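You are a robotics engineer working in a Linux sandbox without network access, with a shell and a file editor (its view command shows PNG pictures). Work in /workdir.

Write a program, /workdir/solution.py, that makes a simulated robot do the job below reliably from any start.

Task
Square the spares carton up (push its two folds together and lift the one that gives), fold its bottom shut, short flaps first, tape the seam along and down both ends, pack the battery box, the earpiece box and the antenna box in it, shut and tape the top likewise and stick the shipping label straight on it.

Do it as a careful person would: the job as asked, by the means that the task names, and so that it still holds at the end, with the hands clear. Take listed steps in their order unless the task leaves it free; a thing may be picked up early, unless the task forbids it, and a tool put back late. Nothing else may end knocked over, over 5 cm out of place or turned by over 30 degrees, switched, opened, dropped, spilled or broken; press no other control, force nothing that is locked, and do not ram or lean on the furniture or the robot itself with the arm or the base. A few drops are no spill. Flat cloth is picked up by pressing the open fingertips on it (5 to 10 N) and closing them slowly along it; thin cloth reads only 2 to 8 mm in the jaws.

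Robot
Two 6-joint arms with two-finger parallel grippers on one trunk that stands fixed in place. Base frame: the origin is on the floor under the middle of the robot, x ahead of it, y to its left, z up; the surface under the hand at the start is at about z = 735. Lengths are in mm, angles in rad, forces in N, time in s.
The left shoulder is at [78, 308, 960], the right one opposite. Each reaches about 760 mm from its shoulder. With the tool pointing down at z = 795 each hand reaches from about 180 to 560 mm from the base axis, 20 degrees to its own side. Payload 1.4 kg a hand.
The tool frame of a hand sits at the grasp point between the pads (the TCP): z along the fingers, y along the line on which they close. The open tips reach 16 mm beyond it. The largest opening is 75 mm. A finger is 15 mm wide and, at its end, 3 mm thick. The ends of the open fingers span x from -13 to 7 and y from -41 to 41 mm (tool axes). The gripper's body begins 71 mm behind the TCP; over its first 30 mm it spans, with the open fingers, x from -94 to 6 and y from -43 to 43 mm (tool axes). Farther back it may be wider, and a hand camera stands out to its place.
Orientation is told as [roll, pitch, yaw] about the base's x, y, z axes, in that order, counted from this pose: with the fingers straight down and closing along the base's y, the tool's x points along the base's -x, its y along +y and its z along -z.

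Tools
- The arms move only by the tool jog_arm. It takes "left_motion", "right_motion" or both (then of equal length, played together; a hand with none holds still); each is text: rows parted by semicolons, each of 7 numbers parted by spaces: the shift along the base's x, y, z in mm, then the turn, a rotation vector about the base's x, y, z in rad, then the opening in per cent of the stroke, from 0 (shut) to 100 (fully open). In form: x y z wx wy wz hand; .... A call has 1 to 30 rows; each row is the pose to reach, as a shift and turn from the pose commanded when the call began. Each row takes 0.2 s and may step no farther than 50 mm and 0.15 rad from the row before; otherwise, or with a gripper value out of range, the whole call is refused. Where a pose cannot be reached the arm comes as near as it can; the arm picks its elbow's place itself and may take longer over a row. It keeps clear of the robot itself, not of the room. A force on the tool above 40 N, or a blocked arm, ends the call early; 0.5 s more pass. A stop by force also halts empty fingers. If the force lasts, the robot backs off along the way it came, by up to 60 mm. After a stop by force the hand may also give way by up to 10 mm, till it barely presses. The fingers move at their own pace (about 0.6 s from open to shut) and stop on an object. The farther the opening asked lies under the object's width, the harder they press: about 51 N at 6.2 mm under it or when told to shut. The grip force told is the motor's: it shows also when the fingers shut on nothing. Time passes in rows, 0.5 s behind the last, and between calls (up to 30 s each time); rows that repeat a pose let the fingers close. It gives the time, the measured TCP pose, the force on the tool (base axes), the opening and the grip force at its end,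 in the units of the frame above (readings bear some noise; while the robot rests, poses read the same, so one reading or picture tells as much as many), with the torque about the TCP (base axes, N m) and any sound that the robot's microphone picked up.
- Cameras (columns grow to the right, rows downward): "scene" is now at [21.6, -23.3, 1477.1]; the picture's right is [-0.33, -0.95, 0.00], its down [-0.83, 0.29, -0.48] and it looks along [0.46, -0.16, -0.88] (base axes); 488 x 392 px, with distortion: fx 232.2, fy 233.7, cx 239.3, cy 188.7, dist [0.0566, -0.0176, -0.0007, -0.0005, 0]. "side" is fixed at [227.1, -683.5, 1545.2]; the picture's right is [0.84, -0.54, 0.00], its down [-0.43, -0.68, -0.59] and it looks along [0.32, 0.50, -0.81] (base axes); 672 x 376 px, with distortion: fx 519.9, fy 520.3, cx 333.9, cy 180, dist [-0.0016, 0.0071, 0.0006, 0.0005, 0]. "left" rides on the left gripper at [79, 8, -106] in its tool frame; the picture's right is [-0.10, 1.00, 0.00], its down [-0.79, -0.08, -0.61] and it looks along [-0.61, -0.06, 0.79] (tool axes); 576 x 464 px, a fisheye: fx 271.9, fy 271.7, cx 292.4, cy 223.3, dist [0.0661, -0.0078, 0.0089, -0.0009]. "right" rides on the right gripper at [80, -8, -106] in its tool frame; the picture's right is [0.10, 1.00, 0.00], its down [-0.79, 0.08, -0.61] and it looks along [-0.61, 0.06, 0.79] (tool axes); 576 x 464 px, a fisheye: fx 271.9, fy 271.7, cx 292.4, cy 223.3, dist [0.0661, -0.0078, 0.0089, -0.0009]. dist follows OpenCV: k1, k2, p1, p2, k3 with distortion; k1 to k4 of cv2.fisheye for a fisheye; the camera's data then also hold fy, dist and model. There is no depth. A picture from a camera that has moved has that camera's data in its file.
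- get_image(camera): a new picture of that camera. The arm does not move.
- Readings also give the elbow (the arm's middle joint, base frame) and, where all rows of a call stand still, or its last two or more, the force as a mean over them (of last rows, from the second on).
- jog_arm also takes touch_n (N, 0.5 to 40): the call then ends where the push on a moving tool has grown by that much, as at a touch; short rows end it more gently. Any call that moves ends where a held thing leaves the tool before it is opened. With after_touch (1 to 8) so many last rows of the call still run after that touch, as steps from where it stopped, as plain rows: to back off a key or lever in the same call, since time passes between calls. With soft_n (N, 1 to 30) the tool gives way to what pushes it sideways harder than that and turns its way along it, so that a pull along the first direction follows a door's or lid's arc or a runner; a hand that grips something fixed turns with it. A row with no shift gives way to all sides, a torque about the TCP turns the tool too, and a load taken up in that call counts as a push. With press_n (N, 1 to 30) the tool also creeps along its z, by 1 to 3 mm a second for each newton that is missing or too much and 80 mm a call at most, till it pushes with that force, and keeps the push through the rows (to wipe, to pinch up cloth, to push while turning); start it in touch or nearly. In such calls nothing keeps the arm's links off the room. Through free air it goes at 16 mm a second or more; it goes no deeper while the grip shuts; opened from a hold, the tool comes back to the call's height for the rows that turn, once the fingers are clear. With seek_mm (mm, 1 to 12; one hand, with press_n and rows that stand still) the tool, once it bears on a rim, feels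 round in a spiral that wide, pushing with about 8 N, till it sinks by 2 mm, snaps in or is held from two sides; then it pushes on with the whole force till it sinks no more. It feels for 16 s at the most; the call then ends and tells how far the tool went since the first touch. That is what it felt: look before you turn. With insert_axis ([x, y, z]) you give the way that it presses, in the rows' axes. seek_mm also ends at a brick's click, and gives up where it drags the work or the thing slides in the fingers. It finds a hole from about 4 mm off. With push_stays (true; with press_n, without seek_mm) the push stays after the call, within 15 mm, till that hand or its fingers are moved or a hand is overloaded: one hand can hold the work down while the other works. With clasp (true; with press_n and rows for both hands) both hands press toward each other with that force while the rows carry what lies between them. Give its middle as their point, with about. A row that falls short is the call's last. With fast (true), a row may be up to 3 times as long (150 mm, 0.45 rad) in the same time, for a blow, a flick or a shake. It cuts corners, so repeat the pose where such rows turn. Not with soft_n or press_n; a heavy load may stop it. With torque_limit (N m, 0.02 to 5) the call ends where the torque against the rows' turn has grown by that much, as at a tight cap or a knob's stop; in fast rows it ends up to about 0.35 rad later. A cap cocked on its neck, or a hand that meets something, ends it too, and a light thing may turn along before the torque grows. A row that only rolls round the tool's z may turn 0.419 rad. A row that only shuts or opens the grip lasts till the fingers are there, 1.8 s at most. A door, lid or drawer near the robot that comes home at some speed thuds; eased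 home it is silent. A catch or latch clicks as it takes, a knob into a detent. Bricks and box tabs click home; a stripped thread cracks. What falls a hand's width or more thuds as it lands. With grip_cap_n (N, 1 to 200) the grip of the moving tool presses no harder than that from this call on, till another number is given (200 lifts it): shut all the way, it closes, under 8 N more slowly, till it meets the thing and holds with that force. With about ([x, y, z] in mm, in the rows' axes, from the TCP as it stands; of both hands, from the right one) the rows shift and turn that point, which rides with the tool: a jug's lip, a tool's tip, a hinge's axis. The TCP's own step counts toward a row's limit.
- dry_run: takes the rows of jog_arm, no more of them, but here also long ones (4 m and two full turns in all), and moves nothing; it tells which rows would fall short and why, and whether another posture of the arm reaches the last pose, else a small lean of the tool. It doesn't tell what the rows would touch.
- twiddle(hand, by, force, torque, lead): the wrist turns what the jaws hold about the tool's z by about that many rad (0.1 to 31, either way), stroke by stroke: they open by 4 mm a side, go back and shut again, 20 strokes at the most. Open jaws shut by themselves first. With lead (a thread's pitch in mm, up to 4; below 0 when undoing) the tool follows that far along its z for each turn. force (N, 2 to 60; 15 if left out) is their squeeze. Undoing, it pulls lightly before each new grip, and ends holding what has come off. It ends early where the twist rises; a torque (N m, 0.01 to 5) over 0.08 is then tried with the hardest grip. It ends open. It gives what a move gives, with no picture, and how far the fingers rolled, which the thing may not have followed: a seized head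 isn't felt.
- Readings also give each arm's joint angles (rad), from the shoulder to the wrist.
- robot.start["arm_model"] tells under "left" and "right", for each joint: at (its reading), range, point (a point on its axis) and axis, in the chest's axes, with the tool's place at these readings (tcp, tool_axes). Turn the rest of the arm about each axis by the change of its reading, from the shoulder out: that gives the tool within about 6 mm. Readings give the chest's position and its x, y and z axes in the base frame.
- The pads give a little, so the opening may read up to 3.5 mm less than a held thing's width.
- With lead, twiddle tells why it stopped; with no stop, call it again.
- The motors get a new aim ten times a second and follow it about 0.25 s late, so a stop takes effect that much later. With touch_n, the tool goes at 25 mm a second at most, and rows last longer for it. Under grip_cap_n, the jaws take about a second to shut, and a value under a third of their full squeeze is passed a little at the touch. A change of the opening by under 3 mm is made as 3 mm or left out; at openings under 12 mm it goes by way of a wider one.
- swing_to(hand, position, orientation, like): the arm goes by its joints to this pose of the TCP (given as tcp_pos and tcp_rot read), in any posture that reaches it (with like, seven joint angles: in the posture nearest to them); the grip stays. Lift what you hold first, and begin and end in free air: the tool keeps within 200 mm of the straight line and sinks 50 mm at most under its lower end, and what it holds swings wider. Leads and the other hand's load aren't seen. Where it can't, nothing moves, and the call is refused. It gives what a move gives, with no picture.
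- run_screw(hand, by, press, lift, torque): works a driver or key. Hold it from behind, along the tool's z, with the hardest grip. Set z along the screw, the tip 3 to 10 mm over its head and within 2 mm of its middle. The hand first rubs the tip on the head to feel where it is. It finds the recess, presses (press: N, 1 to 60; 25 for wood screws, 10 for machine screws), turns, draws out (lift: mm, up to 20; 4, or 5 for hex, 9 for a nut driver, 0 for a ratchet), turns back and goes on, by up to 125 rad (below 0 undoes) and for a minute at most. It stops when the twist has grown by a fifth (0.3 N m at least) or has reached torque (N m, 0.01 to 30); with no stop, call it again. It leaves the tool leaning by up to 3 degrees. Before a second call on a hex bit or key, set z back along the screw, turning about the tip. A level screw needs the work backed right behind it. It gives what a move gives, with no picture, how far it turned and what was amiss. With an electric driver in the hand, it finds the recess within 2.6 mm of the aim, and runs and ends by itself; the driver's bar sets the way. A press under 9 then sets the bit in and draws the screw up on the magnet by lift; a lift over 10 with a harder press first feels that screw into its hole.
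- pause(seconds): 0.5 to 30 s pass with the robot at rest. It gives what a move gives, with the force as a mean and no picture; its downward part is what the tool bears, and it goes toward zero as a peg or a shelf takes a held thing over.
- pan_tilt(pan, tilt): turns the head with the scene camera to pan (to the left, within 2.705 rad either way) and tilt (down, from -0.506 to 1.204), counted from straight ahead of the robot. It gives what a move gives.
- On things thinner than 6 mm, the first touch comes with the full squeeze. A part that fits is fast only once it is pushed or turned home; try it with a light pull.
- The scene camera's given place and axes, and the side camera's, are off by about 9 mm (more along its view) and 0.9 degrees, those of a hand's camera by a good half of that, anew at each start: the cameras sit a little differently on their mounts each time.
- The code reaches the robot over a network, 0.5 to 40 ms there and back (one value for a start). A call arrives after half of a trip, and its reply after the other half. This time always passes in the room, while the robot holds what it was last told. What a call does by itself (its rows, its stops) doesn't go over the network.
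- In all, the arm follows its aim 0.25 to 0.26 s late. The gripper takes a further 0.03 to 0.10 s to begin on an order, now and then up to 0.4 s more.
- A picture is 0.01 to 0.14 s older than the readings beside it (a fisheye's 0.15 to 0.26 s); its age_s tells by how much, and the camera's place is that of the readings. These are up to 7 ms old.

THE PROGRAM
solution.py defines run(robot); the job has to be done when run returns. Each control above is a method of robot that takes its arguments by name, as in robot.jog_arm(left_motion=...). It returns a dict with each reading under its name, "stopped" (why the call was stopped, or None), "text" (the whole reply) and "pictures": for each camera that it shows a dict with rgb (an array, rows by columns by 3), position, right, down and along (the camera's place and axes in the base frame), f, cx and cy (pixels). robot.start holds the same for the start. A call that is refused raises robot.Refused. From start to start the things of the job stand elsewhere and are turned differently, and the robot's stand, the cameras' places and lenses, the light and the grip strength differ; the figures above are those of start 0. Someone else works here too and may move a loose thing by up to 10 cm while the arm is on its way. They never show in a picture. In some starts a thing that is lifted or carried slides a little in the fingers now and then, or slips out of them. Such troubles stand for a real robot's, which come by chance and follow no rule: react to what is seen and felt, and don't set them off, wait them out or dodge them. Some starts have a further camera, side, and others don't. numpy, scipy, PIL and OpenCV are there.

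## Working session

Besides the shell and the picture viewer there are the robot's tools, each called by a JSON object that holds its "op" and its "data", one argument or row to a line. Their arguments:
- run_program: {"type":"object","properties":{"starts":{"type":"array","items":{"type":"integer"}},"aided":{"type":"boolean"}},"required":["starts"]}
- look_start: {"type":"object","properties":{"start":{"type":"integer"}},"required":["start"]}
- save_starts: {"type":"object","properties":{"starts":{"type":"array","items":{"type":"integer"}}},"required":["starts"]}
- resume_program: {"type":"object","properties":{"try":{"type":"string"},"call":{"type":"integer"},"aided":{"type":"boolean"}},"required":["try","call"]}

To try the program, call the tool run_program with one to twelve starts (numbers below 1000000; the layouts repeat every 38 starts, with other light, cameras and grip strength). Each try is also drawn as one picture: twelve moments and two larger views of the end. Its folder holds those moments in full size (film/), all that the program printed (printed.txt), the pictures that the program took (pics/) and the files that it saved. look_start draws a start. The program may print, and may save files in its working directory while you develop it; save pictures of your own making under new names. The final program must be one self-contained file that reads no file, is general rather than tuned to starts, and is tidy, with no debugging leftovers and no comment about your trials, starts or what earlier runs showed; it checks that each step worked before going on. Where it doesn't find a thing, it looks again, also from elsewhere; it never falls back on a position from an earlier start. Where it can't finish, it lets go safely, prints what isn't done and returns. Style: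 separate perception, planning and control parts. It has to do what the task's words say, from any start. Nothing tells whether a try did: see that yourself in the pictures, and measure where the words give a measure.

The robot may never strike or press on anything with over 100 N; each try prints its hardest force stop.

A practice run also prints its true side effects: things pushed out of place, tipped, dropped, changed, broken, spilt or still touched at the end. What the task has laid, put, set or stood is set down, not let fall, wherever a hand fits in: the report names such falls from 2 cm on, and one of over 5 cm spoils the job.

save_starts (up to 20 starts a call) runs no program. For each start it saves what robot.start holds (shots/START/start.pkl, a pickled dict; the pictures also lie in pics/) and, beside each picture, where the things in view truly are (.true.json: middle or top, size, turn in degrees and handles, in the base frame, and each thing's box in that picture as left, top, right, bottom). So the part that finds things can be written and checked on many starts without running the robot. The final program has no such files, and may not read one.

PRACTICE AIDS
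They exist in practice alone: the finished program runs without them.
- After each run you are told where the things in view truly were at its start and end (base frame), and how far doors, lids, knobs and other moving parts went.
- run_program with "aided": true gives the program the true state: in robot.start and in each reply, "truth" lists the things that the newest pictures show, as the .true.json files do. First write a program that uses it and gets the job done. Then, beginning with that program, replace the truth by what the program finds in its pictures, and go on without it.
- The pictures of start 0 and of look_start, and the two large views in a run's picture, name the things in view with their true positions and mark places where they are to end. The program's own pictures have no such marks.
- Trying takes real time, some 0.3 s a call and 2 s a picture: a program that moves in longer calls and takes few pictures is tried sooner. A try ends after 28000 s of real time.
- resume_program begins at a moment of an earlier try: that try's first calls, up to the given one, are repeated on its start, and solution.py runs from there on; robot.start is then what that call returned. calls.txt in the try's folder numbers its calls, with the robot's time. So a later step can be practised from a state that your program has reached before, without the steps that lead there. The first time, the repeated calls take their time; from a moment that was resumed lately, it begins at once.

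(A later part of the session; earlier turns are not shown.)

```bash
cd /workdir && cat src/perception.py
```

```text
from things import *

# ======================================================================================================================
# Perception
# ======================================================================================================================


def first_hits(start, rays, faces):
    """For each ray, the number of the first face that it meets (-1 for none) and how far away that is."""
    normals = unit(np.cross(faces[:, 1] - faces[:, 0], faces[:, 3] - faces[:, 0]))
    slope = rays @ normals.T
    ranges = ((faces[:, 0] - start) * normals).sum(-1) / np.where(np.abs(slope) < 1e-9, 1e-9, slope)
    inward = np.cross(normals[:, None], np.roll(faces, -1, 1) - faces)
    margins = np.einsum('rk,fek->rfe', rays, inward) * ranges[..., None] + ((start - faces) * inward).sum(-1)
    ranges = np.where((margins >= 0).all(-1) & (ranges > 0), ranges, np.inf)
    return np.where(np.isfinite(ranges.min(1)), ranges.argmin(1), -1), ranges.min(1)


class Camera:
    """Maps between the pixels of one picture and the base frame."""

    def __init__(self, data, mount=None):
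        u, _, vt = np.linalg.svd(np.column_stack([data['right'], data['down'], data['along']]))
        shift, turn = mount or (ZERO, np.eye(3))
        self.position, self.R = vec(*data['position']) + u @ vt @ shift, u @ vt @ turn
        self.focus, self.centre = vec(data['f'], data.get('fy', data['f'])), vec(data['cx'], data['cy'])
        self.k = vec(*data.get('dist', [0] * 5))
        self.fisheye = data.get('model') == 'fisheye'

    def project(self, points):
        seen, k = (points - self.position) @ self.R, self.k
        if self.fisheye:
            r = norm(seen[..., :2]) + 1e-9
            angle = np.minimum(np.arctan2(r, seen[..., 2]), 1.7)
            plane = seen[..., :2] * (angle * np.polyval([*k[3::-1], 1], angle ** 2) / r)[..., None]
        else:
            x, y = np.moveaxis(seen[..., :2] / np.maximum(seen[..., 2:], 1e-3), -1, 0)
            r2 = np.minimum(x * x + y * y, 3.5)
            gain = np.polyval([k[4], k[1], k[0], 1], r2)
            plane = np.stack([x * gain + 2 * k[2] * x * y + k[3] * (r2 + 2 * x * x),
                              y * gain + 2 * k[3] * x * y + k[2] * (r2 + 2 * y * y)], -1)
        return plane * self.focus + self.centre

    def onto(self, points, z):
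        """Where the rays through these points meet the level plane at z."""
        rays = points - self.position
        return self.position + rays * ((z - self.position[2]) / np.minimum(rays[..., 2], -1e-3))[..., None]


class Picture:
    """A picture with its camera, the arms that hide parts of it, and its colours as they differ from the table's."""

    def __init__(self, data, arms, mount=None):
        self.camera, self.arms = Camera(data, mount), arms
        self.rgb = np.asarray(data['rgb'], np.float32)
        logs = np.log(cv2.GaussianBlur(self.rgb, (0, 0), 0.6) + 4)
        shades = np.dstack([logs[..., 0] - logs[..., 1], logs[..., 1] - logs[..., 2], logs[..., 1]])
        self.red, self.yellow, self.light = np.moveaxis(shades - self.table_shade(shades), -1, 0)

    def table_shade(self, shades):
        """The table is the brightest warm colour in the middle of the work."""
        points = grid(range(330, 660, 8), range(-600, 170, 8), [TABLE]).T
        seen = self.sample(shades, points[self.shows(points)])
        if len(seen) < 50:
            seen = shades.reshape(-1, 3)
        warm = seen[seen[:, 1] >= np.percentile(seen[:, 1], 40)]
        low, high = np.percentile(warm[:, 2], (70, 95))
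        return np.median(warm[(warm[:, 2] >= low) & (warm[:, 2] <= high)], 0).astype(np.float32)

    def paint(self, colour):
        """For each pixel, how much it has of this colour, from 0 to 1."""
        red, yellow, light = self.red, self.yellow, self.light
        brown = 3.25 * red + 4.05 * yellow
        return {
            'brown': lambda: ramp(brown - 0.8 * np.clip(light, -0.3, 0.2), 0.45, 0.95) * ramp(red, 0, 0.05),
            'tape': lambda: ramp(brown, 1.9, 2.6) * ramp(red, 0.15, 0.22),
            'white': lambda: ramp(-brown, 0.3, 0.7) * ramp(light, -0.5, -0.25),
            'dark': lambda: ramp(-light, 0.6, 1.0),
            'table': lambda: ramp(light, -0.5, -0.25),
            'platform': lambda: ramp(-yellow, 0.1, 0.25) * ramp(-light, 0.3, 0.6),
            'gun': lambda: ramp(red, 0.22, 0.38),
            'battery box': lambda: ramp(-yellow, 0.35, 0.55) * ramp(-red, 0.2, 0.35) * ramp(light, -1.6, -1.2),
            'earpiece box': lambda: ramp(-red, 0.25, 0.4) * ramp(yellow, -0.2, -0.05),
            'antenna box': lambda: ramp(yellow, 0.35, 0.6) * ramp(yellow - 2.5 * red, 0.1, 0.3),
            'not table': lambda: np.maximum(ramp(np.hypot(red, yellow), 0.1, 0.22), ramp(-light, 0.5, 0.9)),
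        }[colour]().astype(np.float32)

    def at(self, image, pixels):
        flat = pixels.reshape(-1, 2).astype(np.float32)
        rows = np.resize(flat, (len(flat) // 1000 + 1, 1000, 2))
        values = cv2.remap(image, rows, None, cv2.INTER_LINEAR, borderMode=cv2.BORDER_REPLICATE)
        return values.reshape(-1, *image.shape[2:])[:len(flat)].reshape(pixels.shape[:-1] + image.shape[2:])

    def sample(self, image, points):
        return self.at(image, self.camera.project(points))

    def spans(self, points, lengths):
        """The pixels that lengths cover at these points."""
        seen = (points - self.camera.position) @ self.camera.R
        return lengths * self.camera.focus[0] / np.maximum(norm(seen) if self.camera.fisheye else seen[..., 2], lengths)

    def spread(self, paint, thing, width):
        """The paint, smeared over a width at a thing's place."""
        return cv2.dilate(paint, np.ones((1 + int(self.spans(thing.origin, width)),) * 2))

    def shows(self, points):
        """Which points lie in the picture with no arm before them."""
        pixels = self.camera.project(points)
        framed = ((pixels > 2) & (pixels < vec(*self.rgb.shape[1::-1]) - 3)).all(-1)
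        rays, to_balls = points - self.camera.position, self.arms.middles - self.camera.position
        ranges = norm(rays)[..., None]
        along = np.clip((rays / ranges) @ to_balls.T, 0, ranges)
        squares = (to_balls ** 2).sum(-1) - 2 * along * ((rays / ranges) @ to_balls.T) + along ** 2
        return framed & (squares > self.arms.radii ** 2).all(-1)

    def locate(self, thing, evidence, reach, yaws, table=None, cell=4.0):
        """The place within reach, and on the table, where the thing covers the most evidence; also that a cell."""
        z = thing.faces()[..., 2].mean()
        shadows = [self.camera.onto(replace(thing, yaw=yaw).faces(), z)[..., :2] for yaw in yaws]
        low, high = np.min(shadows, (0, 1, 2)) - cell, np.max(shadows, (0, 1, 2)) + cell
        steps, size = int(reach / cell), np.ceil((high - low) / cell).astype(int)
        xs, ys = (low[i] + cell * np.arange(-steps, size[i] + steps) for i in (0, 1))
        cells = np.stack(np.broadcast_arrays(xs[None], ys[:, None], z), -1)
        plan = (self.sample(evidence, cells) * self.shows(cells)).astype(np.float32)
        shifts = cell * np.dstack(np.meshgrid(*[np.arange(-steps, steps + 1)] * 2, [0]))
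        allowed = True if table is None else table.inside(thing.origin + shifts) > 0
        best = -np.inf, thing, 0.0
        for yaw, shadow in zip(yaws, shadows):
            mask = np.zeros(size[::-1], np.uint8)
            for face in shadow:
                cv2.fillConvexPoly(mask, np.round((face - low) / cell * 8).astype(np.int32), 1, shift=3)
            scores = np.where(allowed, cv2.matchTemplate(plan, mask.astype(np.float32), cv2.TM_CCORR), -1e9)
            row, column = np.unravel_index(scores.argmax(), scores.shape)
            if scores.max() > best[0]:
                x, y = vec(thing.x, thing.y) + shifts[row, column, :2]
                best = scores.max(), replace(thing, x=x, y=y, yaw=yaw), scores.max() / mask.sum()
        return best[1:]

    def edges(self, faces, spacing):
        """Points on the faces' edges that can be seen, as (face, corner, share of the way to the next corner).

        Also the direction across each edge in the picture, outward on the outline, and which ones are on the outline.
        """
        sides = np.roll(faces, -1, 1) - faces
        counts = np.maximum(norm(sides) / spacing, 1).astype(int)
        marks = np.array([(f, c, (i + 0.5) / n) for (f, c), n in np.ndenumerate(counts) for i in range(n)])
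        face, corner, share = marks[:, 0].astype(int), marks[:, 1].astype(int), marks[:, 2:]
        points, start = faces[face, corner] + share * sides[face, corner], self.camera.position
        rays, ranges = unit(points - start), norm(points - start)
        aside = unit(np.cross(rays, sides[face, corner]) + 1e-9) * 2.5 / self.camera.focus[0]
        one, other = (first_hits(start, unit(rays + sign * aside), faces)[0] for sign in (1, -1))
        normals = unit(np.cross(sides[:, 0], sides[:, 1]))
        outline = (one < 0) != (other < 0)
        folded = (one >= 0) & (other >= 0) & (np.abs((normals[one] * normals[other]).sum(-1)) < 0.9)
        keep = (outline | folded) & (first_hits(start, rays, faces)[1] > ranges - 8) & self.shows(points)
        pixels = self.camera.project(points)
        across = self.camera.project(points + aside * (ranges * np.where(one < 0, 1, -1))[:, None]) - pixels
        along = unit(self.camera.project(points + 0.01 * sides[face, corner]) - pixels + 1e-9)
        across = unit(across - along * (across * along).sum(-1, keepdims=True) + 1e-9)
        return (face[keep], corner[keep], share[keep]), across[keep], outline[keep]

    def snap(self, pixels, across, outline, paint, reach):
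        """How far across from each pixel the best edge lies, and how clear it is, from 0 to 1."""
        offsets = np.arange(-reach - 2, reach + 2.1, 0.5)
        along = across[:, ::-1] * vec(1, -1)
        probes = pixels[:, None] + offsets[:, None] * across[:, None]
        colours = np.mean([self.at(self.rgb, probes + k * along[:, None]) for k in (-1, 0, 1)], 0)
        steps = norm(colours[:, 2:] - colours[:, :-2])[:, 2:-2] / (colours.mean((1, 2))[:, None] + 30)
        painted = self.at(paint, probes)
        falls = np.where(outline[:, None], ramp(painted[:, 1:-7] - painted[:, 7:-1], 0.1, 0.5), 0.6)
        peaks = (steps[:, 1:-1] >= steps[:, :-2]) & (steps[:, 1:-1] >= steps[:, 2:])
        clear = ramp(steps[:, 1:-1], 0.03, 0.12) * falls * peaks
        offsets = offsets[4:-4]
        best = (clear * np.sqrt(steps[:, 1:-1]) * np.exp(-(offsets / reach) ** 2)).argmax(1)
        rows = np.arange(len(best))
        before, peak, after = (steps[rows, best + k] for k in (0, 1, 2))
        return offsets[best] + 0.25 * np.clip((after - before) / (2 * peak - before - after + 1e-9), -1, 1), clear[rows, best]

    def likeness(self, thing, paint):
        """How well the picture bears a thing out, by the paint within its outline and by its edges."""
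        faces = thing.faces()
        mask = np.zeros(paint.shape, np.uint8)
        for face in self.camera.project(faces):
            cv2.fillConvexPoly(mask, np.round(face * 8).astype(np.int32), 1, shift=3)
        for pixel, radius in zip(self.camera.project(self.arms.middles), self.spans(self.arms.middles, self.arms.radii)):
            cv2.circle(mask, np.clip(pixel, -9999, 9999).astype(int).tolist(), int(radius), 0, -1)
        (face, corner, share), across, outline = self.edges(faces, 7.0)
        if not len(face):
            return 0.0
        pixels = self.camera.project(faces[face, corner] * (1 - share) + faces[face, (corner + 1) % 4] * share)
        return ((paint - 0.5) * mask).sum() + 3 * (self.snap(pixels, across, outline, paint, 1.0)[1] - 0.25).sum()

    def refine(self, thing, paint, spreads, reaches=(4, 3, 2, 1.5), spacing=7.0, expected=None):
        """Fits the named fields of a thing to the edges in the picture; each may stray by about its spread.

        Gives the thing, and how many points of its outline show and which share of these lies on an edge.
        """
        names, spread = list(spreads), vec(*spreads.values())
        values, first = (vec(*(getattr(one, name) for name in names)) for one in (thing, expected or thing))

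        def varied(v):
            return replace(thing, **dict(zip(names, v.tolist())))

        def pixels_of(v):
            faces = varied(v).faces()
            return self.camera.project(faces[face, corner] * (1 - share) + faces[face, (corner + 1) % 4] * share)

        for reach in reaches:
            (face, corner, share), across, outline = self.edges(varied(values).faces(), spacing)
            if outline.sum() < 4:
                return thing, 0, 0.0
            pixels = pixels_of(values)
            offsets, clear = self.snap(pixels, across, outline, paint, reach)
            slopes = np.column_stack([((pixels_of(values + step) - pixels) * across).sum(-1) / step.sum()
                                      for step in np.diag(0.02 * spread)])
            change = np.zeros(len(names))
            for _ in range(5):
                weights = clear / (1 + ((offsets - slopes @ change) / (0.3 * reach)) ** 2)
                change = np.linalg.solve((slopes.T * weights) @ slopes + np.diag(spread ** -2),
                                         (slopes.T * weights) @ offsets + (first - values) / spread ** 2)
            values = values + change
        on_edge = (np.abs(offsets - slopes @ change) < 1) & (clear > 0.3)
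        return varied(values), outline.sum(), on_edge[outline].mean()


@dataclass(frozen=True)
class Deck:
    """The top of the robot's own platform, as it seems to lie to a camera that sits a little off its told pose."""
    origin: np.ndarray
    x: float = 0.0
    y: float = 0.0
    z: float = 0.0
    roll: float = 0.0
    pitch: float = 0.0
    yaw: float = 0.0
    TOP = sheet(vec(153, -396, 910), 792 * EY, -221 * EX)

    @property
    def turn(self):
        return rz(self.yaw) @ ry(self.pitch) @ rx(self.roll)

    def faces(self):
        return (self.origin + (self.TOP - self.origin + vec(self.x, self.y, self.z)) @ self.turn.T)[None]


def find_mount(picture):
    """How the head camera really sits, as a shift and a turn in its own axes; None if the platform doesn't show."""
    camera, paint = picture.camera, picture.paint('platform')
    deck, _ = picture.locate(Deck(camera.position), paint - 0.5, 48, (-2, -1, 0, 1, 2))
    spreads = dict(x=9, y=9, z=11, roll=0.9, pitch=0.9, yaw=0.9)
    deck, shown, fitting = picture.refine(deck, paint, spreads, (6, 5, 4, 3, 2, 1.5), 5.0, Deck(camera.position))
    if shown < 100 or fitting < 0.55:
        return None
    return -camera.R.T @ vec(deck.x, deck.y, deck.z), camera.R.T @ deck.turn.T @ camera.R


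def find_table(picture):
    """The table by its front and left edges, where the picture gets darker."""
    def edge(lines, outward):
        shown = picture.shows(lines)
        level = np.where(shown, picture.sample(picture.paint('table'), lines), np.nan)
        falls = np.nansum(level[:-4] - level[4:], 1) / (5 + shown[4:].sum(1))
        return lines[2 + falls.argmax(), 0] @ np.abs(outward)

    front = edge(grid(range(420, 190, -3), range(-450, 120, 6), [TABLE]).T.reshape(77, -1, 3), -EX)
    left = edge(grid(front + np.arange(10, 150, 4), range(90, 540, 3), [TABLE]).T.reshape(-1, 150, 3).swapaxes(0, 1), EY)
    table, shown, fitting = picture.refine(Table(front, left, 0), picture.paint('table'), dict(x=10, y=10, yaw=3), (6, 4, 2))
    return table if shown > 50 and fitting > 0.25 else None


def find_leaflet(picture, table):
    """The leaflet by its foot: white above it, and none of that before or beside it."""
    white = picture.paint('white')
    along, across = grid(np.linspace(-205, 205, 30), (10, 20))
    ends, up = grid((-1, 1), np.linspace(10, 70, 15))
    inner = np.r_[np.c_[0.45 * across, along, 0.89 * across], np.c_[0.45 * up, 200 * ends, 0.89 * up]]
    outer = np.r_[np.c_[-across, along, 0 * across], np.c_[0.45 * up, 222 * ends, 0.89 * up]]
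    x, y, yaw = grid(table.x + np.arange(330, 600, 10), table.y + np.arange(-680, -300, 12), range(-16, 17, 4))
    inner, outer = (np.c_[x, y, 0 * x + TABLE][:, None] + p @ np.swapaxes(rz(yaw), 1, 2) for p in (inner, outer))
    score = ((picture.sample(white, inner) - picture.sample(white, outer)) * picture.shows(outer)).mean(1)
    best = score.argmax()
    leaflet = Leaflet(x[best], y[best], yaw[best])
    return picture.refine(leaflet, white, dict(x=10, y=10, yaw=4), (4, 2))[0] if score[best] > 0.15 else None


def find_box(picture, guess, reach, table):
    hue, other = picture.paint(guess.name), picture.paint('not table')
    evidence = hue + other * picture.spread(hue, guess, 70) - 0.55
    box, cover = picture.locate(guess, evidence, reach, range(0, 180, 10), table)
    box, shown, fitting = picture.refine(box, other, dict(x=10, y=10, yaw=10), spacing=4.0)
    return box if cover > 0.15 and shown > 25 and fitting > 0.5 else None


def find_feeder(picture, guess, reach, table):
    """The feeder by the white label in its dark frame."""
    white, dark = picture.paint('white'), picture.paint('dark')
    evidence = 2 * dark * picture.spread(white, guess, 90) + white * picture.spread(dark, guess, 90) - 0.7
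    feeder, cover = picture.locate(guess, evidence, reach, range(-45, 46, 10), replace(table, y=table.y - 40))
    label, _ = picture.locate(Label(feeder.x, feeder.y, 0), white - 0.3, 40, range(-48, 49, 6), cell=3.0)
    label, shown, fitting = picture.refine(label, white, dict(x=10, y=10, yaw=10), spacing=4.0)
    return feeder.put(label) if cover > 0.1 and shown > 40 and fitting > 0.5 else None


def find_gun(picture, guess, reach, yaws, table):
    paint = picture.paint('gun')
    gun, cover = picture.locate(guess, paint - 0.5, reach, yaws, table)
    gun, shown, fitting = picture.refine(gun, paint, dict(x=10, y=10, yaw=8), spacing=5.0)
    return gun if cover > 0.12 and shown > 30 and fitting > 0.4 else None


def find_flat(picture, guess, reach, yaws, table):
    """The flat carton. The slots between its upper flaps are dark, and lie nearer to the fold at -a."""
    brown = picture.paint('brown')
    flat, cover = picture.locate(guess, brown - 0.5, reach, yaws, table, 6.0)
    flat, shown, fitting = picture.refine(flat, brown, dict(x=10, y=10, yaw=5), (5, 3, 2, 1.5))
    if cover < 0.15 or shown < 60 or fitting < 0.5:
        return None
    x, y = flat.at(Tube.WALL)[:2]
    along, across = grid(range(40, 61, 2), np.r_[-128:-56:4, 60:132:4])

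    def slots(tube):
        points = tube.world(np.c_[along, across, 0 * along + 13]).reshape(11, -1, 3)
        light = picture.sample(picture.light, points)
        return ((np.median(light, 0) - light.min(0)) * picture.shows(points).all(0)).sum()

    return max(flat, replace(flat, x=x, y=y, yaw=wrapped(flat.yaw + 180)), key=slots)


def find_carton(picture, guess, reach, turn, table, doubts):
    """The lying or standing carton. doubts: field -> the values that it may have."""
    brown = picture.paint('brown')
    spreads = dict(x=10, y=10, yaw=5)
    if isinstance(guess, Tube):
        spreads['angle'] = 5
    else:
        spreads.update({side: 1.5 if getattr(guess, side) in (0, 90) else 6 for side in SIDES}, skew=guess.play)
    spreads.update(dict.fromkeys(doubts, 6))
    carton = guess
    for _ in range(2):
        carton, cover = picture.locate(carton, brown - 0.5, reach, carton.yaw + np.linspace(-turn, turn, 9), table)
        for name, values in doubts.items():
            carton = max((replace(carton, **{name: v}) for v in values), key=lambda c: picture.likeness(c, brown))
        reach, turn = 16, min(turn, 6)
    carton, shown, fitting = picture.refine(carton, brown, spreads)
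    return carton if cover > 0.1 and shown > 50 and fitting > 0.55 else None
```

```bash
cd /workdir && cat src/planning.py
```

```text
from things import *

# ======================================================================================================================
# Planning: ways for the arms
# ======================================================================================================================

SHUT_HAND = tool_balls(0)
TOWARD_MIDDLE = {'left': 1, 'right': -1}                # along the carton's a


@dataclass(frozen=True)
class Aim:
    """Where a hand is to be, its opening and the force that it is to exert there. What is left out stays."""
    p: np.ndarray = None
    R: np.ndarray = None
    grip: float = None
    push: np.ndarray = None

    def after(self, last):
        return replace(last, **{name: value for name, value in vars(self).items() if value is not None})


def tip_aim(tip, R, grip=None, push=None):
    return Aim(tip - TIP * R[:, 2], R, grip, push)


@dataclass(frozen=True)
class Way:
    """Poses for a hand, one after another, and how well they suit its arm: 1 is roomy, below 0 impossible."""
    hand: str
    score: float
    p: np.ndarray
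    R: np.ndarray

    def aim(self, index, grip=None, push=None):
        return Aim(self.p[index], self.R[index], grip, push)

    def balls(self, tool, extra=0.0):
        middles, radii = arm_balls(self.hand, solve(self.hand, self.p, self.R)[0], tool)
        return Balls(middles, radii + extra)


def clearance(hand, joints, tool, obstacles):
    """The least distance from an arm to the obstacles and to the robot itself."""
    middles, radii = arm_balls(hand, joints, tool)
    gaps = [(obstacle.gap(middles) - radii).min(-1) for obstacle in [*obstacles, MAST]]
    gaps.append((PLATFORM.gap(middles[..., 4:, :]) - radii[4:] - 5).min(-1))
    gaps.append((norm(middles[..., :3, None, :] - middles[..., None, 10:, :]) - 40 - radii[10:]).min((-1, -2)))
    gaps.append((norm(middles[..., 9:, :] - ARM_FOOT[hand]) - 60 - radii[9:]).min(-1))
    return np.min(gaps, 0)


def ease(hand, p, R, tool, obstacles):
    """The scores of n ways of m poses each (p: n, m, 3; R: n, m, 3, 3)."""
    joints, margin = solve(hand, p, R)
    score = np.minimum(margin.min(-1) / 0.4, 1.5)
    score[np.abs(np.diff(joints, axis=1)).max((1, 2), initial=0) > 1.6] = -1
    good = score > 0
    if good.any():
        room = np.minimum(clearance(hand, joints[good], tool, obstacles).min(-1) / 30, 1.5)
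        score[good] = np.minimum(score[good], room) + 0.1 * np.maximum(score[good], room) * (room > 0)
    return score


def room_ease(hand, p, R, tool, obstacles):
    """The scores of the same ways by the room that these balls of the tool have, with no regard to the arm."""
    middles = p[..., None, :] + tool[:, :3] @ np.swapaxes(R, -1, -2)
    return np.min([(obstacle.gap(middles) - tool[:, 3]).min((1, 2)) for obstacle in obstacles], 0) / 30


def best_way(hand, p, R, tool, obstacles, limit=np.inf, liking=0.0):
    """The best of n ways. limit caps their scores, and liking is added to them for the choice."""
    R = np.broadcast_to(R, p.shape + (3,))
    scores = np.minimum(ease(hand, p, R, tool, obstacles), limit)
    best = np.argmax(scores + liking * (scores > 0.1))
    return Way(hand, scores[best], p[best], R[best])


def tip_way(hand, tips, R, tool, obstacles, **options):
    return best_way(hand, tips - TIP * R[..., 2], R, tool, obstacles, **options)


def gliding_way(hand, p, R, obstacles, limit=np.inf):
    """Takes one of n poses at each of m stations (p: m, n, 3), so that the arm has room and the hand turns little."""
    stations, R = np.arange(len(p)), np.broadcast_to(R, p.shape + (3,))
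    scores = ease(hand, p.reshape(-1, 1, 3), R.reshape(-1, 1, 3, 3), SHUT_HAND, obstacles).reshape(p.shape[:2])
    scores = np.minimum(scores, limit)
    kept = stations[:, None], np.argsort(-scores)[:, :250]
    scores, p, R = scores[kept], p[kept], R[kept]
    rolls, costs = solve(hand, p, R)[0][..., 5], np.exp(np.minimum(-scores / 0.2, 12))
    total, came_from = costs[0], []
    for i in stations[1:]:
        turning = 3 - R[i - 1].reshape(-1, 9) @ R[i].reshape(-1, 9).T
        options = total[:, None] + 2 * turning + 9 * (np.abs(rolls[i - 1][:, None] - rolls[i]) > 1.5)
        came_from.append(options.argmin(0))
        total = options.min(0) + costs[i]
    picks = [total.argmin()]
    for before in reversed(came_from):
        picks.insert(0, before[picks[0]])
    return Way(hand, scores[stations, picks].min(), p[stations, picks], R[stations, picks])


def route(hand, start, goal, tool, obstacles, margin=25.0):
    """Joint angles along a short way that keeps clear, or None. Near its ends it may be as close as they are."""
    random, ends = np.random.default_rng(0), np.array([start, goal])
    end_gaps, end_places = clearance(hand, ends, tool, obstacles) - 3, tool_pose(hand, ends)[0]
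    low, high = LOWEST + vec(0.1, 0.1, 0.6, 0.1, 0.2, 0.1), HIGHEST - vec(0.1, 0.1, 0.1, 0.1, 0.2, 0.1)

    def rate(ways, steps):
        share = np.linspace(0, 1, steps)[:, None]
        joints = (ways[:, :-1, None] * (1 - share) + ways[:, 1:, None] * share).reshape(len(ways), -1, 6)
        places = tool_pose(hand, joints)[0]
        wanted = np.minimum(margin, (end_gaps + 0.25 * norm(places[..., None, :] - end_places)).min(-1))
        lack = np.maximum(wanted - clearance(hand, joints, tool, obstacles), 0).max(-1)
        return lack, (norm(np.diff(places, axis=1)) + 150 * norm(np.diff(joints, axis=1))).sum(-1) + 300 * lack

    way = np.linspace(start, goal, 5)
    lack = rate(way[None], 12)[0][0]
    if lack == 0:
        return ends
    for spread in (0.5, 0.5, 0.35, 0.25, 0.15, 0.1, 0.06, 0.6, 0.6, 0.4, 0.4, 0.25, 0.15, 0.1, 0.05):
        noise = 0.6 * random.normal(size=(99, 1, 6)) + 0.5 * random.normal(size=(99, 3, 6))
        ways = np.repeat(way[None], 100, 0)
        ways[1:, 1:-1] = np.clip(way[1:-1] + spread * noise * vec(0.6, 0.7, 0.7, 1, 1, 1), low, high)
        lacks, costs = rate(ways, 8)
        way, lack = ways[costs.argmin()], lacks[costs.argmin()]
        if lack < 2 and spread < 0.07:
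            break
    return way if lack < 0.5 * margin else None


# ----------------------------------------------------------------------------------------------------------------------
# Moving things on the table


def lowered(obstacles, depth):
    """The obstacles, sunk a little so that fingertips may come down to the table."""
    return [Block(o.middle - depth * EZ, o.R, o.half) if isinstance(o, Block) else o for o in obstacles]


def pressing_way(hand, points, obstacles):
    """A shut hand comes down on the first point, steeply enough to grip, passes the others and rises."""
    tips = np.vstack([points[0] + 35 * EZ, points, points[-1] + 35 * EZ])
    R = attitude(*grid(range(0, 41, 10), range(0, 360, 20), range(0, 360, 45)))
    return gliding_way(hand, tips[:, None] - TIP * R[..., 2], R, lowered(obstacles, 12))


def dragging_ways(thing, goal, points, obstacles):
    """Both hands bear on points of a thing (in its own axes) and take it to the goal."""
    ways = {}
    for hand in HANDS:
        passed = np.array([thing.toward(goal, share).world(points[hand]) for share in np.linspace(0, 1, 5)])
        ways[hand] = pressing_way(hand, passed, obstacles)
        obstacles = obstacles + [replace(ways[hand], p=ways[hand].p[1:-1:2], R=ways[hand].R[1:-1:2]).balls(SHUT_HAND, 20)]
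    return ways


def flat_dragging_ways(flat, goal, obstacles):
    middle, leftward = vec(Tube.WALL / 2, 0, 11), EY @ flat.toward(goal, 0.5).R
    spread = leftward * min(150, 105 / max(abs(leftward[1]), 0.1))
    return dragging_ways(flat, goal, {'left': middle + spread, 'right': middle - spread}, obstacles)


def shut_dragging_ways(carton, goal, obstacles):
    return dragging_ways(carton, goal, {'left': vec(-85, 45, 4), 'right': vec(70, -45, 4)}, obstacles)


def towing_way(carton, goal, obstacles):
    """The left hand pinches the upright back flap and takes the carton along by it."""
    along, tilt = grid((-85, -70, -55, -40), (45, 55, 65))
    held = np.c_[along, np.full_like(along, HALF_WIDE - 2), np.full_like(along, 66)]
    stations = [(carton.toward(goal, share), up) for share, up in ((0, 45), (0, 0), (0.5, 0), (1, 0), (1, 45))]
    p = np.stack([there.world(held) + up * EZ for there, up in stations], 1)
    R = np.stack([there.R @ attitude(tilt, 0) for there, _ in stations], 1)
    return best_way('left', p, R, tool_balls(60), obstacles, liking=-np.abs(along + 70) / 60 - np.abs(tilt - 55) / 30)


# ----------------------------------------------------------------------------------------------------------------------
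# Squaring the carton up and standing it on its top flaps

RAISING = (  # the wall's angle, the push between the hands, how far the tip lags under the fold, the hand's lean
    (2, 28, 3, 0), (4, 28, 3, 0), (7, 28, 3, 0), (11, 28, 3, 0), (22, 14, 8, 0), (32, 8, 10, 0), (45, 5, 14, 0.1),
    (60, 3, 18, 0.2), (75, 2, 20, 0.3), (90, 2, 20, 0.3))
OVERFOLDING = (100, 110, 120, 133)
TIPPING = (  # the tilt of the carton, that of the pinched flap, the share of the way, the height, the lifting force
    (0, -20, 0, 0, 0), (10, -12, 0.1, 0, 0.5), (25, -8, 0.35, 2, 0.5), (40, -6, 0.6, 5, 0.7), (55, -5, 0.85, 8, 1),
    (65, -4, 1, 8, 1), (65, -3, 1, 0, 0), (73, -2, 1, 0, 0), (81, -1, 1, 0, -0.3), (89, -1, 1, 0, -0.5))


def backing_aim(tube, out, up, lean=0.7, push=None):
    """The left fingertips at the fold that stays on the table; they slant so as to meet the lower layer."""
    return tip_aim(tube.at(-Tube.HALF_FLOOR - out, 0, up), frame(lean * tube.a - EZ, -tube.b), 0, push)


def raising_aim(tube, angle, out, lag, lean=0.0, push=None):
    """The right fingertips at the fold that rises; they stand so as to meet the upper layer."""
    tip = tube.at(Tube.HALF_FLOOR + Tube.WALL * cos(angle) + out, 0, 2 + Tube.WALL * sin(angle) - lag)
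    fingers = (0.08 - 1.25 * lean) * tube.a + (0.05 + angle / 360) * tube.b - EZ
    return tip_aim(tip, frame(fingers, -tube.b), 0, push)


def overfolding_aim(tube, angle, force=0.0, down=0.0):
    """The right fingertips on the outside of the raised wall."""
    along, outward = cos(angle) * tube.a + sin(angle) * EZ, sin(angle) * tube.a - cos(angle) * EZ
    tip = tube.at(Tube.HALF_FLOOR) + 150 * along + 4 * outward
    return tip_aim(tip, frame(0.3 * tube.b - 0.35 * tube.a - EZ, -tube.b), 0, -force * outward - down * EZ)


def way_through(hand, aims, tool, obstacles):
    return best_way(hand, np.array([[a.p for a in aims]]), np.array([[a.R for a in aims]]), tool, obstacles)


def squaring_ways(tube, obstacles):
    left = [backing_aim(tube, 25, 60), backing_aim(tube, 25, 2), backing_aim(tube, 3, 3, 1.5)]
    right = [raising_aim(tube, 0, 25, -60), raising_aim(tube, 0, 25, 0), raising_aim(tube, 45, 8, 14, 0.1),
             raising_aim(tube, 90, 10, 20, 0.3), overfolding_aim(tube, 133)]
    return [way_through(hand, aims, SHUT_HAND, lowered(obstacles, 20)) for hand, aims in zip(HANDS, (left, right))]


def tipping_frames(tube, goal):
    """For each row of TIPPING, the tube's lower far edge, about which it tips, and its axes."""
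    start, end = tube.at(0, 133), vec(goal.x, goal.y, TABLE) - 89 * goal.b
    return [(start + (end - start) * share + up * EZ, tube.toward(goal, share).R @ rx(-tilt))
            for tilt, _, share, up, _ in TIPPING]


def tipping_way(tube, goal, obstacles):
    """The left hand pinches the upper bottom flap: before it, on it, through TIPPING, and clear above it."""
    along, turn, roll = grid(range(-60, 41, 20), range(-60, 61, 10), (0, 180))
    held = rz(turn) @ frame(EY, -EX) @ rz(roll)
    hinge = np.c_[along, np.full_like(along, -181), np.full_like(along, 176)]
    frames = tipping_frames(tube, goal)
    p = [edge + (hinge + rx(row[1]) @ vec(0, -66, 0)) @ axes.T for (edge, axes), row in zip(frames, TIPPING)]
    R = [axes @ rx(row[1]) @ held for (_, axes), row in zip(frames, TIPPING)]
    on = frames[0][0] + (hinge - 66 * EY) @ tube.R.T
    p, R = np.stack([on - 50 * tube.b + 8 * EZ, on, *p, p[-1] + 55 * EZ], 1), np.stack([R[0], R[0], *R, R[-1]], 1)
    limit = room_ease('left', p[:, 1:2], R[:, 1:2], HAND_BALLS, replace(tube, angle=90).blocks()) + 0.3
    return best_way('left', p, R, tool_balls(10), obstacles, limit)


# ----------------------------------------------------------------------------------------------------------------------
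# Folding flaps

SHORT_FOLD = vec(0, 0, 12, 25, 38, 50, 60, 75, 92, 110, 128, 145, 160)
LONG_FOLD = vec(0, 0, 10, 20, 32, 45, 57, 70, 82, 92)


def folding_way(hand, carton, side, angles, turned, choices, obstacles):
    """Shut fingers lie across a flap's edge from inside and bear it down; then they turn and go on with their tips.

    choices: rows of the place along the crease, the first and last tilt, and the first and last heading from outward.
    """
    middle, axes, _ = carton.crease(side)
    outward, crease = axes[:, 0], axes[:, 1]
    place, tilt0, tilt1, off0, off1 = choices[:, :, None]
    R = attitude(tilt0 + (tilt1 - tilt0) * turned, heading(outward) + off0 + (off1 - off0) * turned)
    along, outside = (ry(-angles) @ EZ) @ axes.T, (ry(-angles) @ EX) @ axes.T
    slant = R[..., 2] @ crease
    over = np.clip((R[..., 2] * outside).sum(-1) / np.sqrt(1 - slant ** 2), 0, 1)[..., None]
    place = place + 23 * slant[:, :1] / np.sqrt(1 - slant[:, :1] ** 2)
    tips = middle + 2 * EZ + place[..., None] * crease + (FLAP - 23 * np.sqrt(1 - over ** 2)) * along + (23 * over + 6) * outside
    tips[:, 0] += 25 * EZ
    return tip_way(hand, tips, R, SHUT_HAND, obstacles)


def short_folding_way(carton, side, obstacles):
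    place, tilt0, tilt1, off, kept = grid((-20, 0, 20), (58, 62, 66), (20, 30), range(-20, 21, 10), (0, 0.5, 1))
    deep = replace(carton, **{other: 115 for other in SHORT_FLAPS if getattr(carton, other) > 45})
    return folding_way('right', carton, side, SHORT_FOLD, ramp(SHORT_FOLD, 56, 106),
                       np.array([place, tilt0, tilt1, off, off * kept]), obstacles + deep.blocks(without=[side]))


def long_folding_way(carton, side, obstacles):
    choices = grid((-85, -65, -45, -25), (66, 70, 74, 78), (30, 40, 50), (30, 40, 50, 60), (0, 0.5, 1))
    steep = np.tan(np.radians(choices[1])) * sin(choices[3]) > np.tan(np.radians(58))
    place, tilt0, tilt1, off, kept = choices[:, steep]
    sign = -SIDES[side][1]
    parts = lowered([carton.body()], 14) + ([carton.flap('front')] if side == 'back' else [])
    return folding_way('left', carton, side, LONG_FOLD, ramp(LONG_FOLD, 50, 90),
                       np.array([sign * place, tilt0, tilt1, sign * (90 - off), sign * (90 - off * kept)]), obstacles + parts)


# ----------------------------------------------------------------------------------------------------------------------
# Taping

ROLLER_RADIUS = 13.0
TAPING = (  # the roller's place along the seam and above the rim, and the gun's lean
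    (175, -48, 12), (137, -48, 14), (137, 0, 18), (116, 22, 20), (50, 17, 35), (-30, 17, 38),
    (-85, 17, 42), (-150, 20, 42), (-150, -8, 43), (-150, -48, 44), (-137, -48, 31), (-180, 50, 35))
FORWARD_GRASP, TAPING_GRASP = attitude(20, 0), attitude(18, 0, 180)     # tool axes in the gun's axes


def gun_balls(grasp):
    return np.c_[(Gun.BALLS[:, :3] - Gun.GRIP) @ grasp, Gun.BALLS[:, 3]]


def gun_way(gun, grasp, obstacles):
    """Over the gun's handle, and on it."""
    grip = gun.world(Gun.GRIP)
    return best_way('right', np.array([[grip + 70 * EZ, grip]]), gun.R @ grasp, tool_balls(60), lowered(obstacles, 20))


def roller_aim(carton, grasp, along, up, lean, across=0.0, push=None):
    """The gun stands on its roller, square to the seam, and leans by its handle toward the left end."""
    axes = carton.R @ np.column_stack([(sin(lean), 0, -cos(lean)), (cos(lean), 0, sin(lean)), -EY])
    return Aim(carton.at(along, across, up) + axes @ (Gun.GRIP - Gun.ROLLER), axes @ grasp, 0, push)


def taping_way(carton, obstacles, stations=TAPING):
    aims = [roller_aim(carton, TAPING_GRASP, *station) for station in stations]
    return way_through('right', aims, tool_balls(30, gun_balls(TAPING_GRASP)), obstacles)


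def holding_way(carton, tips, R, grip, stations, obstacles, liking):
    """The left hand comes down on the carton's top, out of the way of the right arm at these stations."""
    tips = carton.world(tips)[:, None] + vec(70, 35, 0)[:, None] * EZ
    p, R = tips - TIP * R[:, None, :, 2], np.repeat(R[:, None], 3, 1)
    middles, radii = arm_balls('left', solve('left', p[:, -1], R[:, -1])[0], tool_balls(grip))
    radii = radii + np.r_[[45] * 9, [25] * 2, [8] * (len(radii) - 11)]
    other = taping_way(carton, [], stations).balls(tool_balls(30, gun_balls(TAPING_GRASP)))
    limit = np.minimum((other.gap(middles) - radii).min(-1) / 30, room_ease('left', p, R, HAND_BALLS, [carton.body()])) + 0.5
    return best_way('left', p, R, tool_balls(grip), obstacles, limit, liking)


def seam_holding_way(carton, obstacles):
    """Open fingers hold one long flap each, while the tape is started."""
    along, tilt = grid((-78, -70), (55, 60, 65))
    return holding_way(carton, np.c_[along, 0 * along, 0 * along + 10], carton.R @ attitude(tilt, 0), 100, TAPING[:5],
                       obstacles, -np.abs(tilt - 60) / 20)


def side_holding_way(carton, obstacles):
    """Shut fingers bear on the back of the top, so that the carton stands the roller's push on its left end."""
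    along, tilt, toward = grid((-45, -30, -10, 10, 40), (60, 70, 78), range(-120, -30, 10))
    return holding_way(carton, np.c_[along, 0 * along + 66, 0 * along + 10], attitude(tilt, toward), 0, TAPING[6:],
                       obstacles, -np.abs(along + 30) / 200)


# ----------------------------------------------------------------------------------------------------------------------
# Turning the carton over

TALL_HALF = vec(HALF_LONG, HALF_WIDE, 92.5)             # with one end's flaps folded and the other's straight
CLASP = vec(0, -66, 72.5)                               # from its middle to the line that the fingertips clasp
ROLLING = (  # the roll, the share of the way, the shift along b, the height over the table, the downward push
    (0, 0, 0, 0, 0), (12, 0, 0, 0, 0), (25, 0, 0, 0, 0), (40, 0.2, 0, 3, 0), (56, 0.6, 0, 14, 0), (56, 1, -40, 10, 0),
    (57, 1, -35, 0, 0), (66, 1, -5, 0, 0), (78, 1, 5, 0, 0.5), (90, 1, 0, 0, 1.5), (90, 1, 0, 0, 4), (100, 1, 27, 0, 4),
    (110, 1, 54, 0, 4), (120, 1, 80, 0, 3), (135, 1, 112, 0, 1), (150, 1, 132, 0, 0), (165, 1, 142, 0, 0),
    (180, 1, 144, 0, 0.5))
HAND_CORNERS = np.c_[np.r_[grid((-94, -44, 6), (-43, 43), (-71, -101)).T, vec((99, 0, -106), (79, -25, -100), (79, 25, -100))],
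                     np.zeros(15)]


def rolling_blocks(carton, goal):
    """The carton at each row of ROLLING."""
    start, end = carton.at(0, CLASP[1]) * vec(1, 1, 0), goal.at(0, -78) * vec(1, 1, 0)
    blocks = []
    for roll, share, shift, up, _ in ROLLING:
        axes = carton.toward(goal, share).R @ rx(-roll)
        height = TABLE + up + np.abs(axes[2]) @ TALL_HALF
        clasped = start + (end - start) * share + shift * goal.b
        blocks.append(Block((clasped - axes @ CLASP) * vec(1, 1, 0) + height * EZ, axes, TALL_HALF))
    return blocks


def clasping_way(hand, blocks, obstacles):
    """Shut fingers press on an end wall with their flank, which grips, while the carton rolls between them."""
    inward = TOWARD_MIDDLE[hand] * EX
    pitch, reach, roll = grid(range(-90, 91, 6), (0.48, 0.53, 0.58, 0.63), (-20, -10, 0, 10, 20, 160, 170, 180, 190, 200))
    held = rx(pitch) @ attitude(np.degrees(np.arcsin(reach)), heading(inward), roll + 90)
    held = held[(np.abs(inward @ held)[:, 1] > 0.77) | (held[:, 2, 2] < -0.75)]
    R = np.stack([frame(EZ, block.R[:, 0]) @ held for block in blocks])
    p = np.array([block.middle + block.R @ (CLASP - 126 * inward) for block in blocks])[:, None] - 13 * R[..., 2]
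    limit = [2 * room_ease(hand, p[i, :, None], R[i, :, None], HAND_CORNERS, [block]) for i, block in enumerate(blocks)]
    return gliding_way(hand, p, R, lowered(obstacles, 12), np.array(limit))


# ----------------------------------------------------------------------------------------------------------------------
# Packing

GRASP_TILT, ENTRY_TILT, GRIP_HEIGHT = 33.0, 48.0, 11.0
GRIP_OFFSET = {'battery box': 30.0, 'earpiece box': 20.0, 'antenna box': 40.0}  # from a box's middle to the fingertips
LANES = {'battery box': -34.0, 'earpiece box': 34.0, 'antenna box': 0.0}        # across the carton


def box_grasps(box, shifts):
    """For each shift of the box, two ways round: the poses over it and on it, as (2 n, 2, 3) and (2 n, 2, 3, 3)."""
    yaws = box.yaw + np.tile((0, 180), len(shifts))
    tips = box.at(0, 0, GRIP_HEIGHT) + np.repeat(shifts, 2, 0) + GRIP_OFFSET[box.name] * rz(yaws)[:, :, 0]
    R = np.repeat(attitude(GRASP_TILT, yaws)[:, None], 2, 1)
    return tips[:, None] + vec(70, 0)[:, None] * EZ - TIP * R[..., 2], R


def grasping_way(box, obstacles):
    return best_way('left', *box_grasps(box, ZERO[None]), tool_balls(100), lowered(obstacles, 14))


def packing_aim(carton, along, across, z, grip=None, push=None):
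    """The left fingertips in or over the open carton; the hand is steep inside it and tilts to reach high over it."""
    R = carton.R @ attitude(np.interp(z, (800, 965), (GRASP_TILT, ENTRY_TILT)), 0)
    return tip_aim(carton.at(along, across, z - carton.rim), R, grip, push)


def packing_way(carton, obstacles):
    stations = ((55, 0, 965), (55, 0, 880), (55, 0, 800), (35, -34, 755), (35, 34, 755))
    return way_through('left', [packing_aim(carton, *s) for s in stations], tool_balls(60), lowered(obstacles, 14))


# ----------------------------------------------------------------------------------------------------------------------
# Labelling

LABEL_LANE, LABEL_GRIP = 43.0, -40.0                    # across the carton's top; the fingertips along the label
PEELING = (  # the fingertips along the label and above it, and the change of the hand's tilt
    (-85, 5, 0), (-60, -4, 0), (LABEL_GRIP, -4, 0), (-55, -1, -1), (-80, 4, -4), (-110, 11, -7), (-140, 26, -10),
    (-140, 96, -10))
LAYING = (  # the fingertips along the carton and above its rim, and the hand's tilt
    (-30, 110, 72), (-30, 65, 72), (-33, 50, 72), (-37, 35, 70), (-40, 22, 66), (LABEL_GRIP, 12, 62),
    (LABEL_GRIP, 16, 62), (-62, 21, 62), (-120, 36, 62))


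def labelling_ways(feeder, carton, obstacles):
    """The ways through PEELING and LAYING for one hold on the label, with the jaws closing up and down."""
    ways = []
    for tilt, askew, roll in product((70, 75, 80), (0, -12, 12, -24, 24, -36, 36), (90, -90)):
        along, up, change = np.transpose(PEELING)
        tips = feeder.world(np.c_[along, 0 * along, FEEDER_TOP - TABLE + up])[None]
        R = feeder.R @ attitude(tilt + change, askew, roll)
        peeling = tip_way('left', tips, R, tool_balls(30), obstacles + [carton.body()])
        along, up, tilts = np.transpose(LAYING)
        tips = carton.world(np.c_[along, 0 * along + LABEL_LANE, up])[None]
        laying = tip_way('left', tips, carton.R @ attitude(tilts, askew, roll), SHUT_HAND, obstacles + feeder.blocks())
        liking = min(peeling.score, laying.score, 0.5) - abs(askew) / 200 - (tilt - 70) / 100 + 0.01 * (roll > 0)
        ways.append((liking, peeling, laying))
    return max(ways, key=lambda way: way[0])[1:]


# ======================================================================================================================
# Planning: where on the table each step is done
# ======================================================================================================================

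ENOUGH = 0.45


def choose(candidates, scores):
    """The first candidate whose scores are all good enough, or else the one whose worst score is best."""
    best, best_score = None, -np.inf
    for candidate in candidates:
        score = ENOUGH
        for part in scores(candidate):
            score = min(score, part)
            if score <= best_score:
                break
        else:
            best, best_score = candidate, score
            if score >= ENOUGH:
                break
    return best, best_score


def around(thing, xs, ys, yaws, weight=5.0):
    """The thing with these shifts and turns, the least changed first."""
    changes = sorted(product(xs, ys, yaws), key=lambda change: norm(vec(*change) * vec(1, 1, weight)))
    return [replace(thing, x=thing.x + x, y=thing.y + y, yaw=thing.yaw + yaw) for x, y, yaw in changes]


def outline(faces):
    share = np.linspace(0, 1, 10, endpoint=False)[:, None, None, None]
    return (faces * (1 - share) + np.roll(faces, -1, 1) * share).reshape(-1, 3)


def room(things, blocks):
    """The least gap between these things and the blocks."""
    points = np.concatenate([outline(thing.faces()) for thing in things])
    return min((block.gap(points).min() for block in blocks), default=999.0)


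@dataclass
class Layout:
    """The spots for the steps, chosen for the arms' reach and for the things that must stay where they are."""
    table: Table
    fixed: list
    gun: Gun
    flat: Tube
    spots: dict = field(default_factory=dict)
    scores: dict = field(default_factory=dict)

    def __post_init__(self):
        self.settle('turned gun', [replace(self.gun, yaw=yaw) for yaw in np.arange(max(self.gun.yaw, 30), 75, 4)], self.gun_scores)
        self.fixed = self.fixed + self.gun.blocks()
        near = around(Tube(450, min(-95, self.table.y - 415), -90), range(-40, 121, 20), range(-100, 101, 25), (-10, 0, 10))
        self.settle('flat', [self.flat] * (abs(self.flat.yaw + 90) < 12) + near, self.flat_scores)
        self.settle('standing', around(Carton(450, -120, -57), range(-40, 101, 20), range(-120, 61, 30), (-10, -5, 0, 5)),
                    self.standing_scores)
        self.fixed = self.fixed + self.spots['turned gun'].blocks()
        for name, rim in (('bottom taping', RIM_BOTTOM_UP), ('top taping', RIM_UPRIGHT)):
            self.settle(name, around(Carton(490, -145, -41, rim), range(-80, 41, 20), range(-100, 61, 20), range(-20, 11, 5)),
                        self.taping_scores)
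        self.settle('packing', around(Carton(430, -115, -60, RIM_UPRIGHT), range(-20, 121, 20), range(-120, 61, 30), (-12, -6, 0, 6, 12)),
                    self.packing_scores)
        self.settle('rolling', around(Carton(460, -120, -56).shut(), range(-40, 81, 20), range(-120, 61, 30), (-10, -5, 0, 5)),
                    self.rolling_scores)

    def settle(self, name, candidates, scores):
        self.spots[name], self.scores[name] = choose(candidates, scores)

    @property
    def obstacles(self):
        return self.fixed + self.table.blocks()

    def gun_scores(self, turned):
        yield gun_way(turned, TAPING_GRASP, self.obstacles).score + 0.15
        yield gun_way(turned, FORWARD_GRASP, self.obstacles).score + 0.15

    def flat_scores(self, tube):
        yield (self.table.inside(np.array([tube.at(-150), tube.at(320)])).min() - 50) / 60
        yield room([tube, replace(tube, angle=135)], self.fixed) / 40
        yield from (way.score for way in squaring_ways(tube, self.obstacles))
        yield tipping_way(tube, Carton(max(450, self.table.x + 90), min(-120, tube.y + 30), -57), self.obstacles).score + 0.2

    def carton_scores(self, carton):
        yield (self.table.inside(carton.origin) - 55) / 70
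        yield room([carton], self.fixed) / 50

    def short_flap_scores(self, carton):
        yield short_folding_way(replace(carton, right=85), 'left', self.obstacles).score + 0.15
        yield short_folding_way(carton, 'right', self.obstacles).score + 0.15

    def standing_scores(self, carton):
        yield from self.carton_scores(carton)
        yield from self.short_flap_scores(carton)
        yield tipping_way(self.spots['flat'], carton, self.obstacles).score + 0.2
        yield towing_way(carton, carton, self.obstacles).score

    def taping_scores(self, carton):
        yield from self.carton_scores(carton)
        yield taping_way(carton, self.obstacles).score + 0.1
        yield seam_holding_way(carton, self.obstacles).score + 0.1
        yield side_holding_way(carton, self.obstacles).score + 0.1
        yield towing_way(carton, carton, self.obstacles).score + 0.1
        yield from (long_folding_way(carton, side, self.obstacles).score + 0.15 for side in LONG_FLAPS)

    def packing_scores(self, carton):
        yield from self.carton_scores(carton)
        yield (self.table.inside(carton.at(HALF_LONG, -165)) + 10) / 60
        yield packing_way(carton, self.obstacles).score + 0.1
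        yield from self.short_flap_scores(carton)
        blocks = rolling_blocks(Carton(0, 0, 0).put(carton), carton)[5::3]
        yield room(blocks, self.fixed) / 50
        yield from (clasping_way(hand, blocks, self.obstacles).score + 0.2 for hand in HANDS)

    def rolling_scores(self, carton):
        yield from self.carton_scores(carton)
        blocks = rolling_blocks(carton, self.spots['packing'])[:6]
        yield room(blocks, self.fixed) / 50
        yield from (clasping_way(hand, blocks[::2], self.obstacles).score + 0.2 for hand in HANDS)
        yield from (way.score + 0.2 for way in shut_dragging_ways(self.spots['bottom taping'], carton, self.obstacles).values())
```

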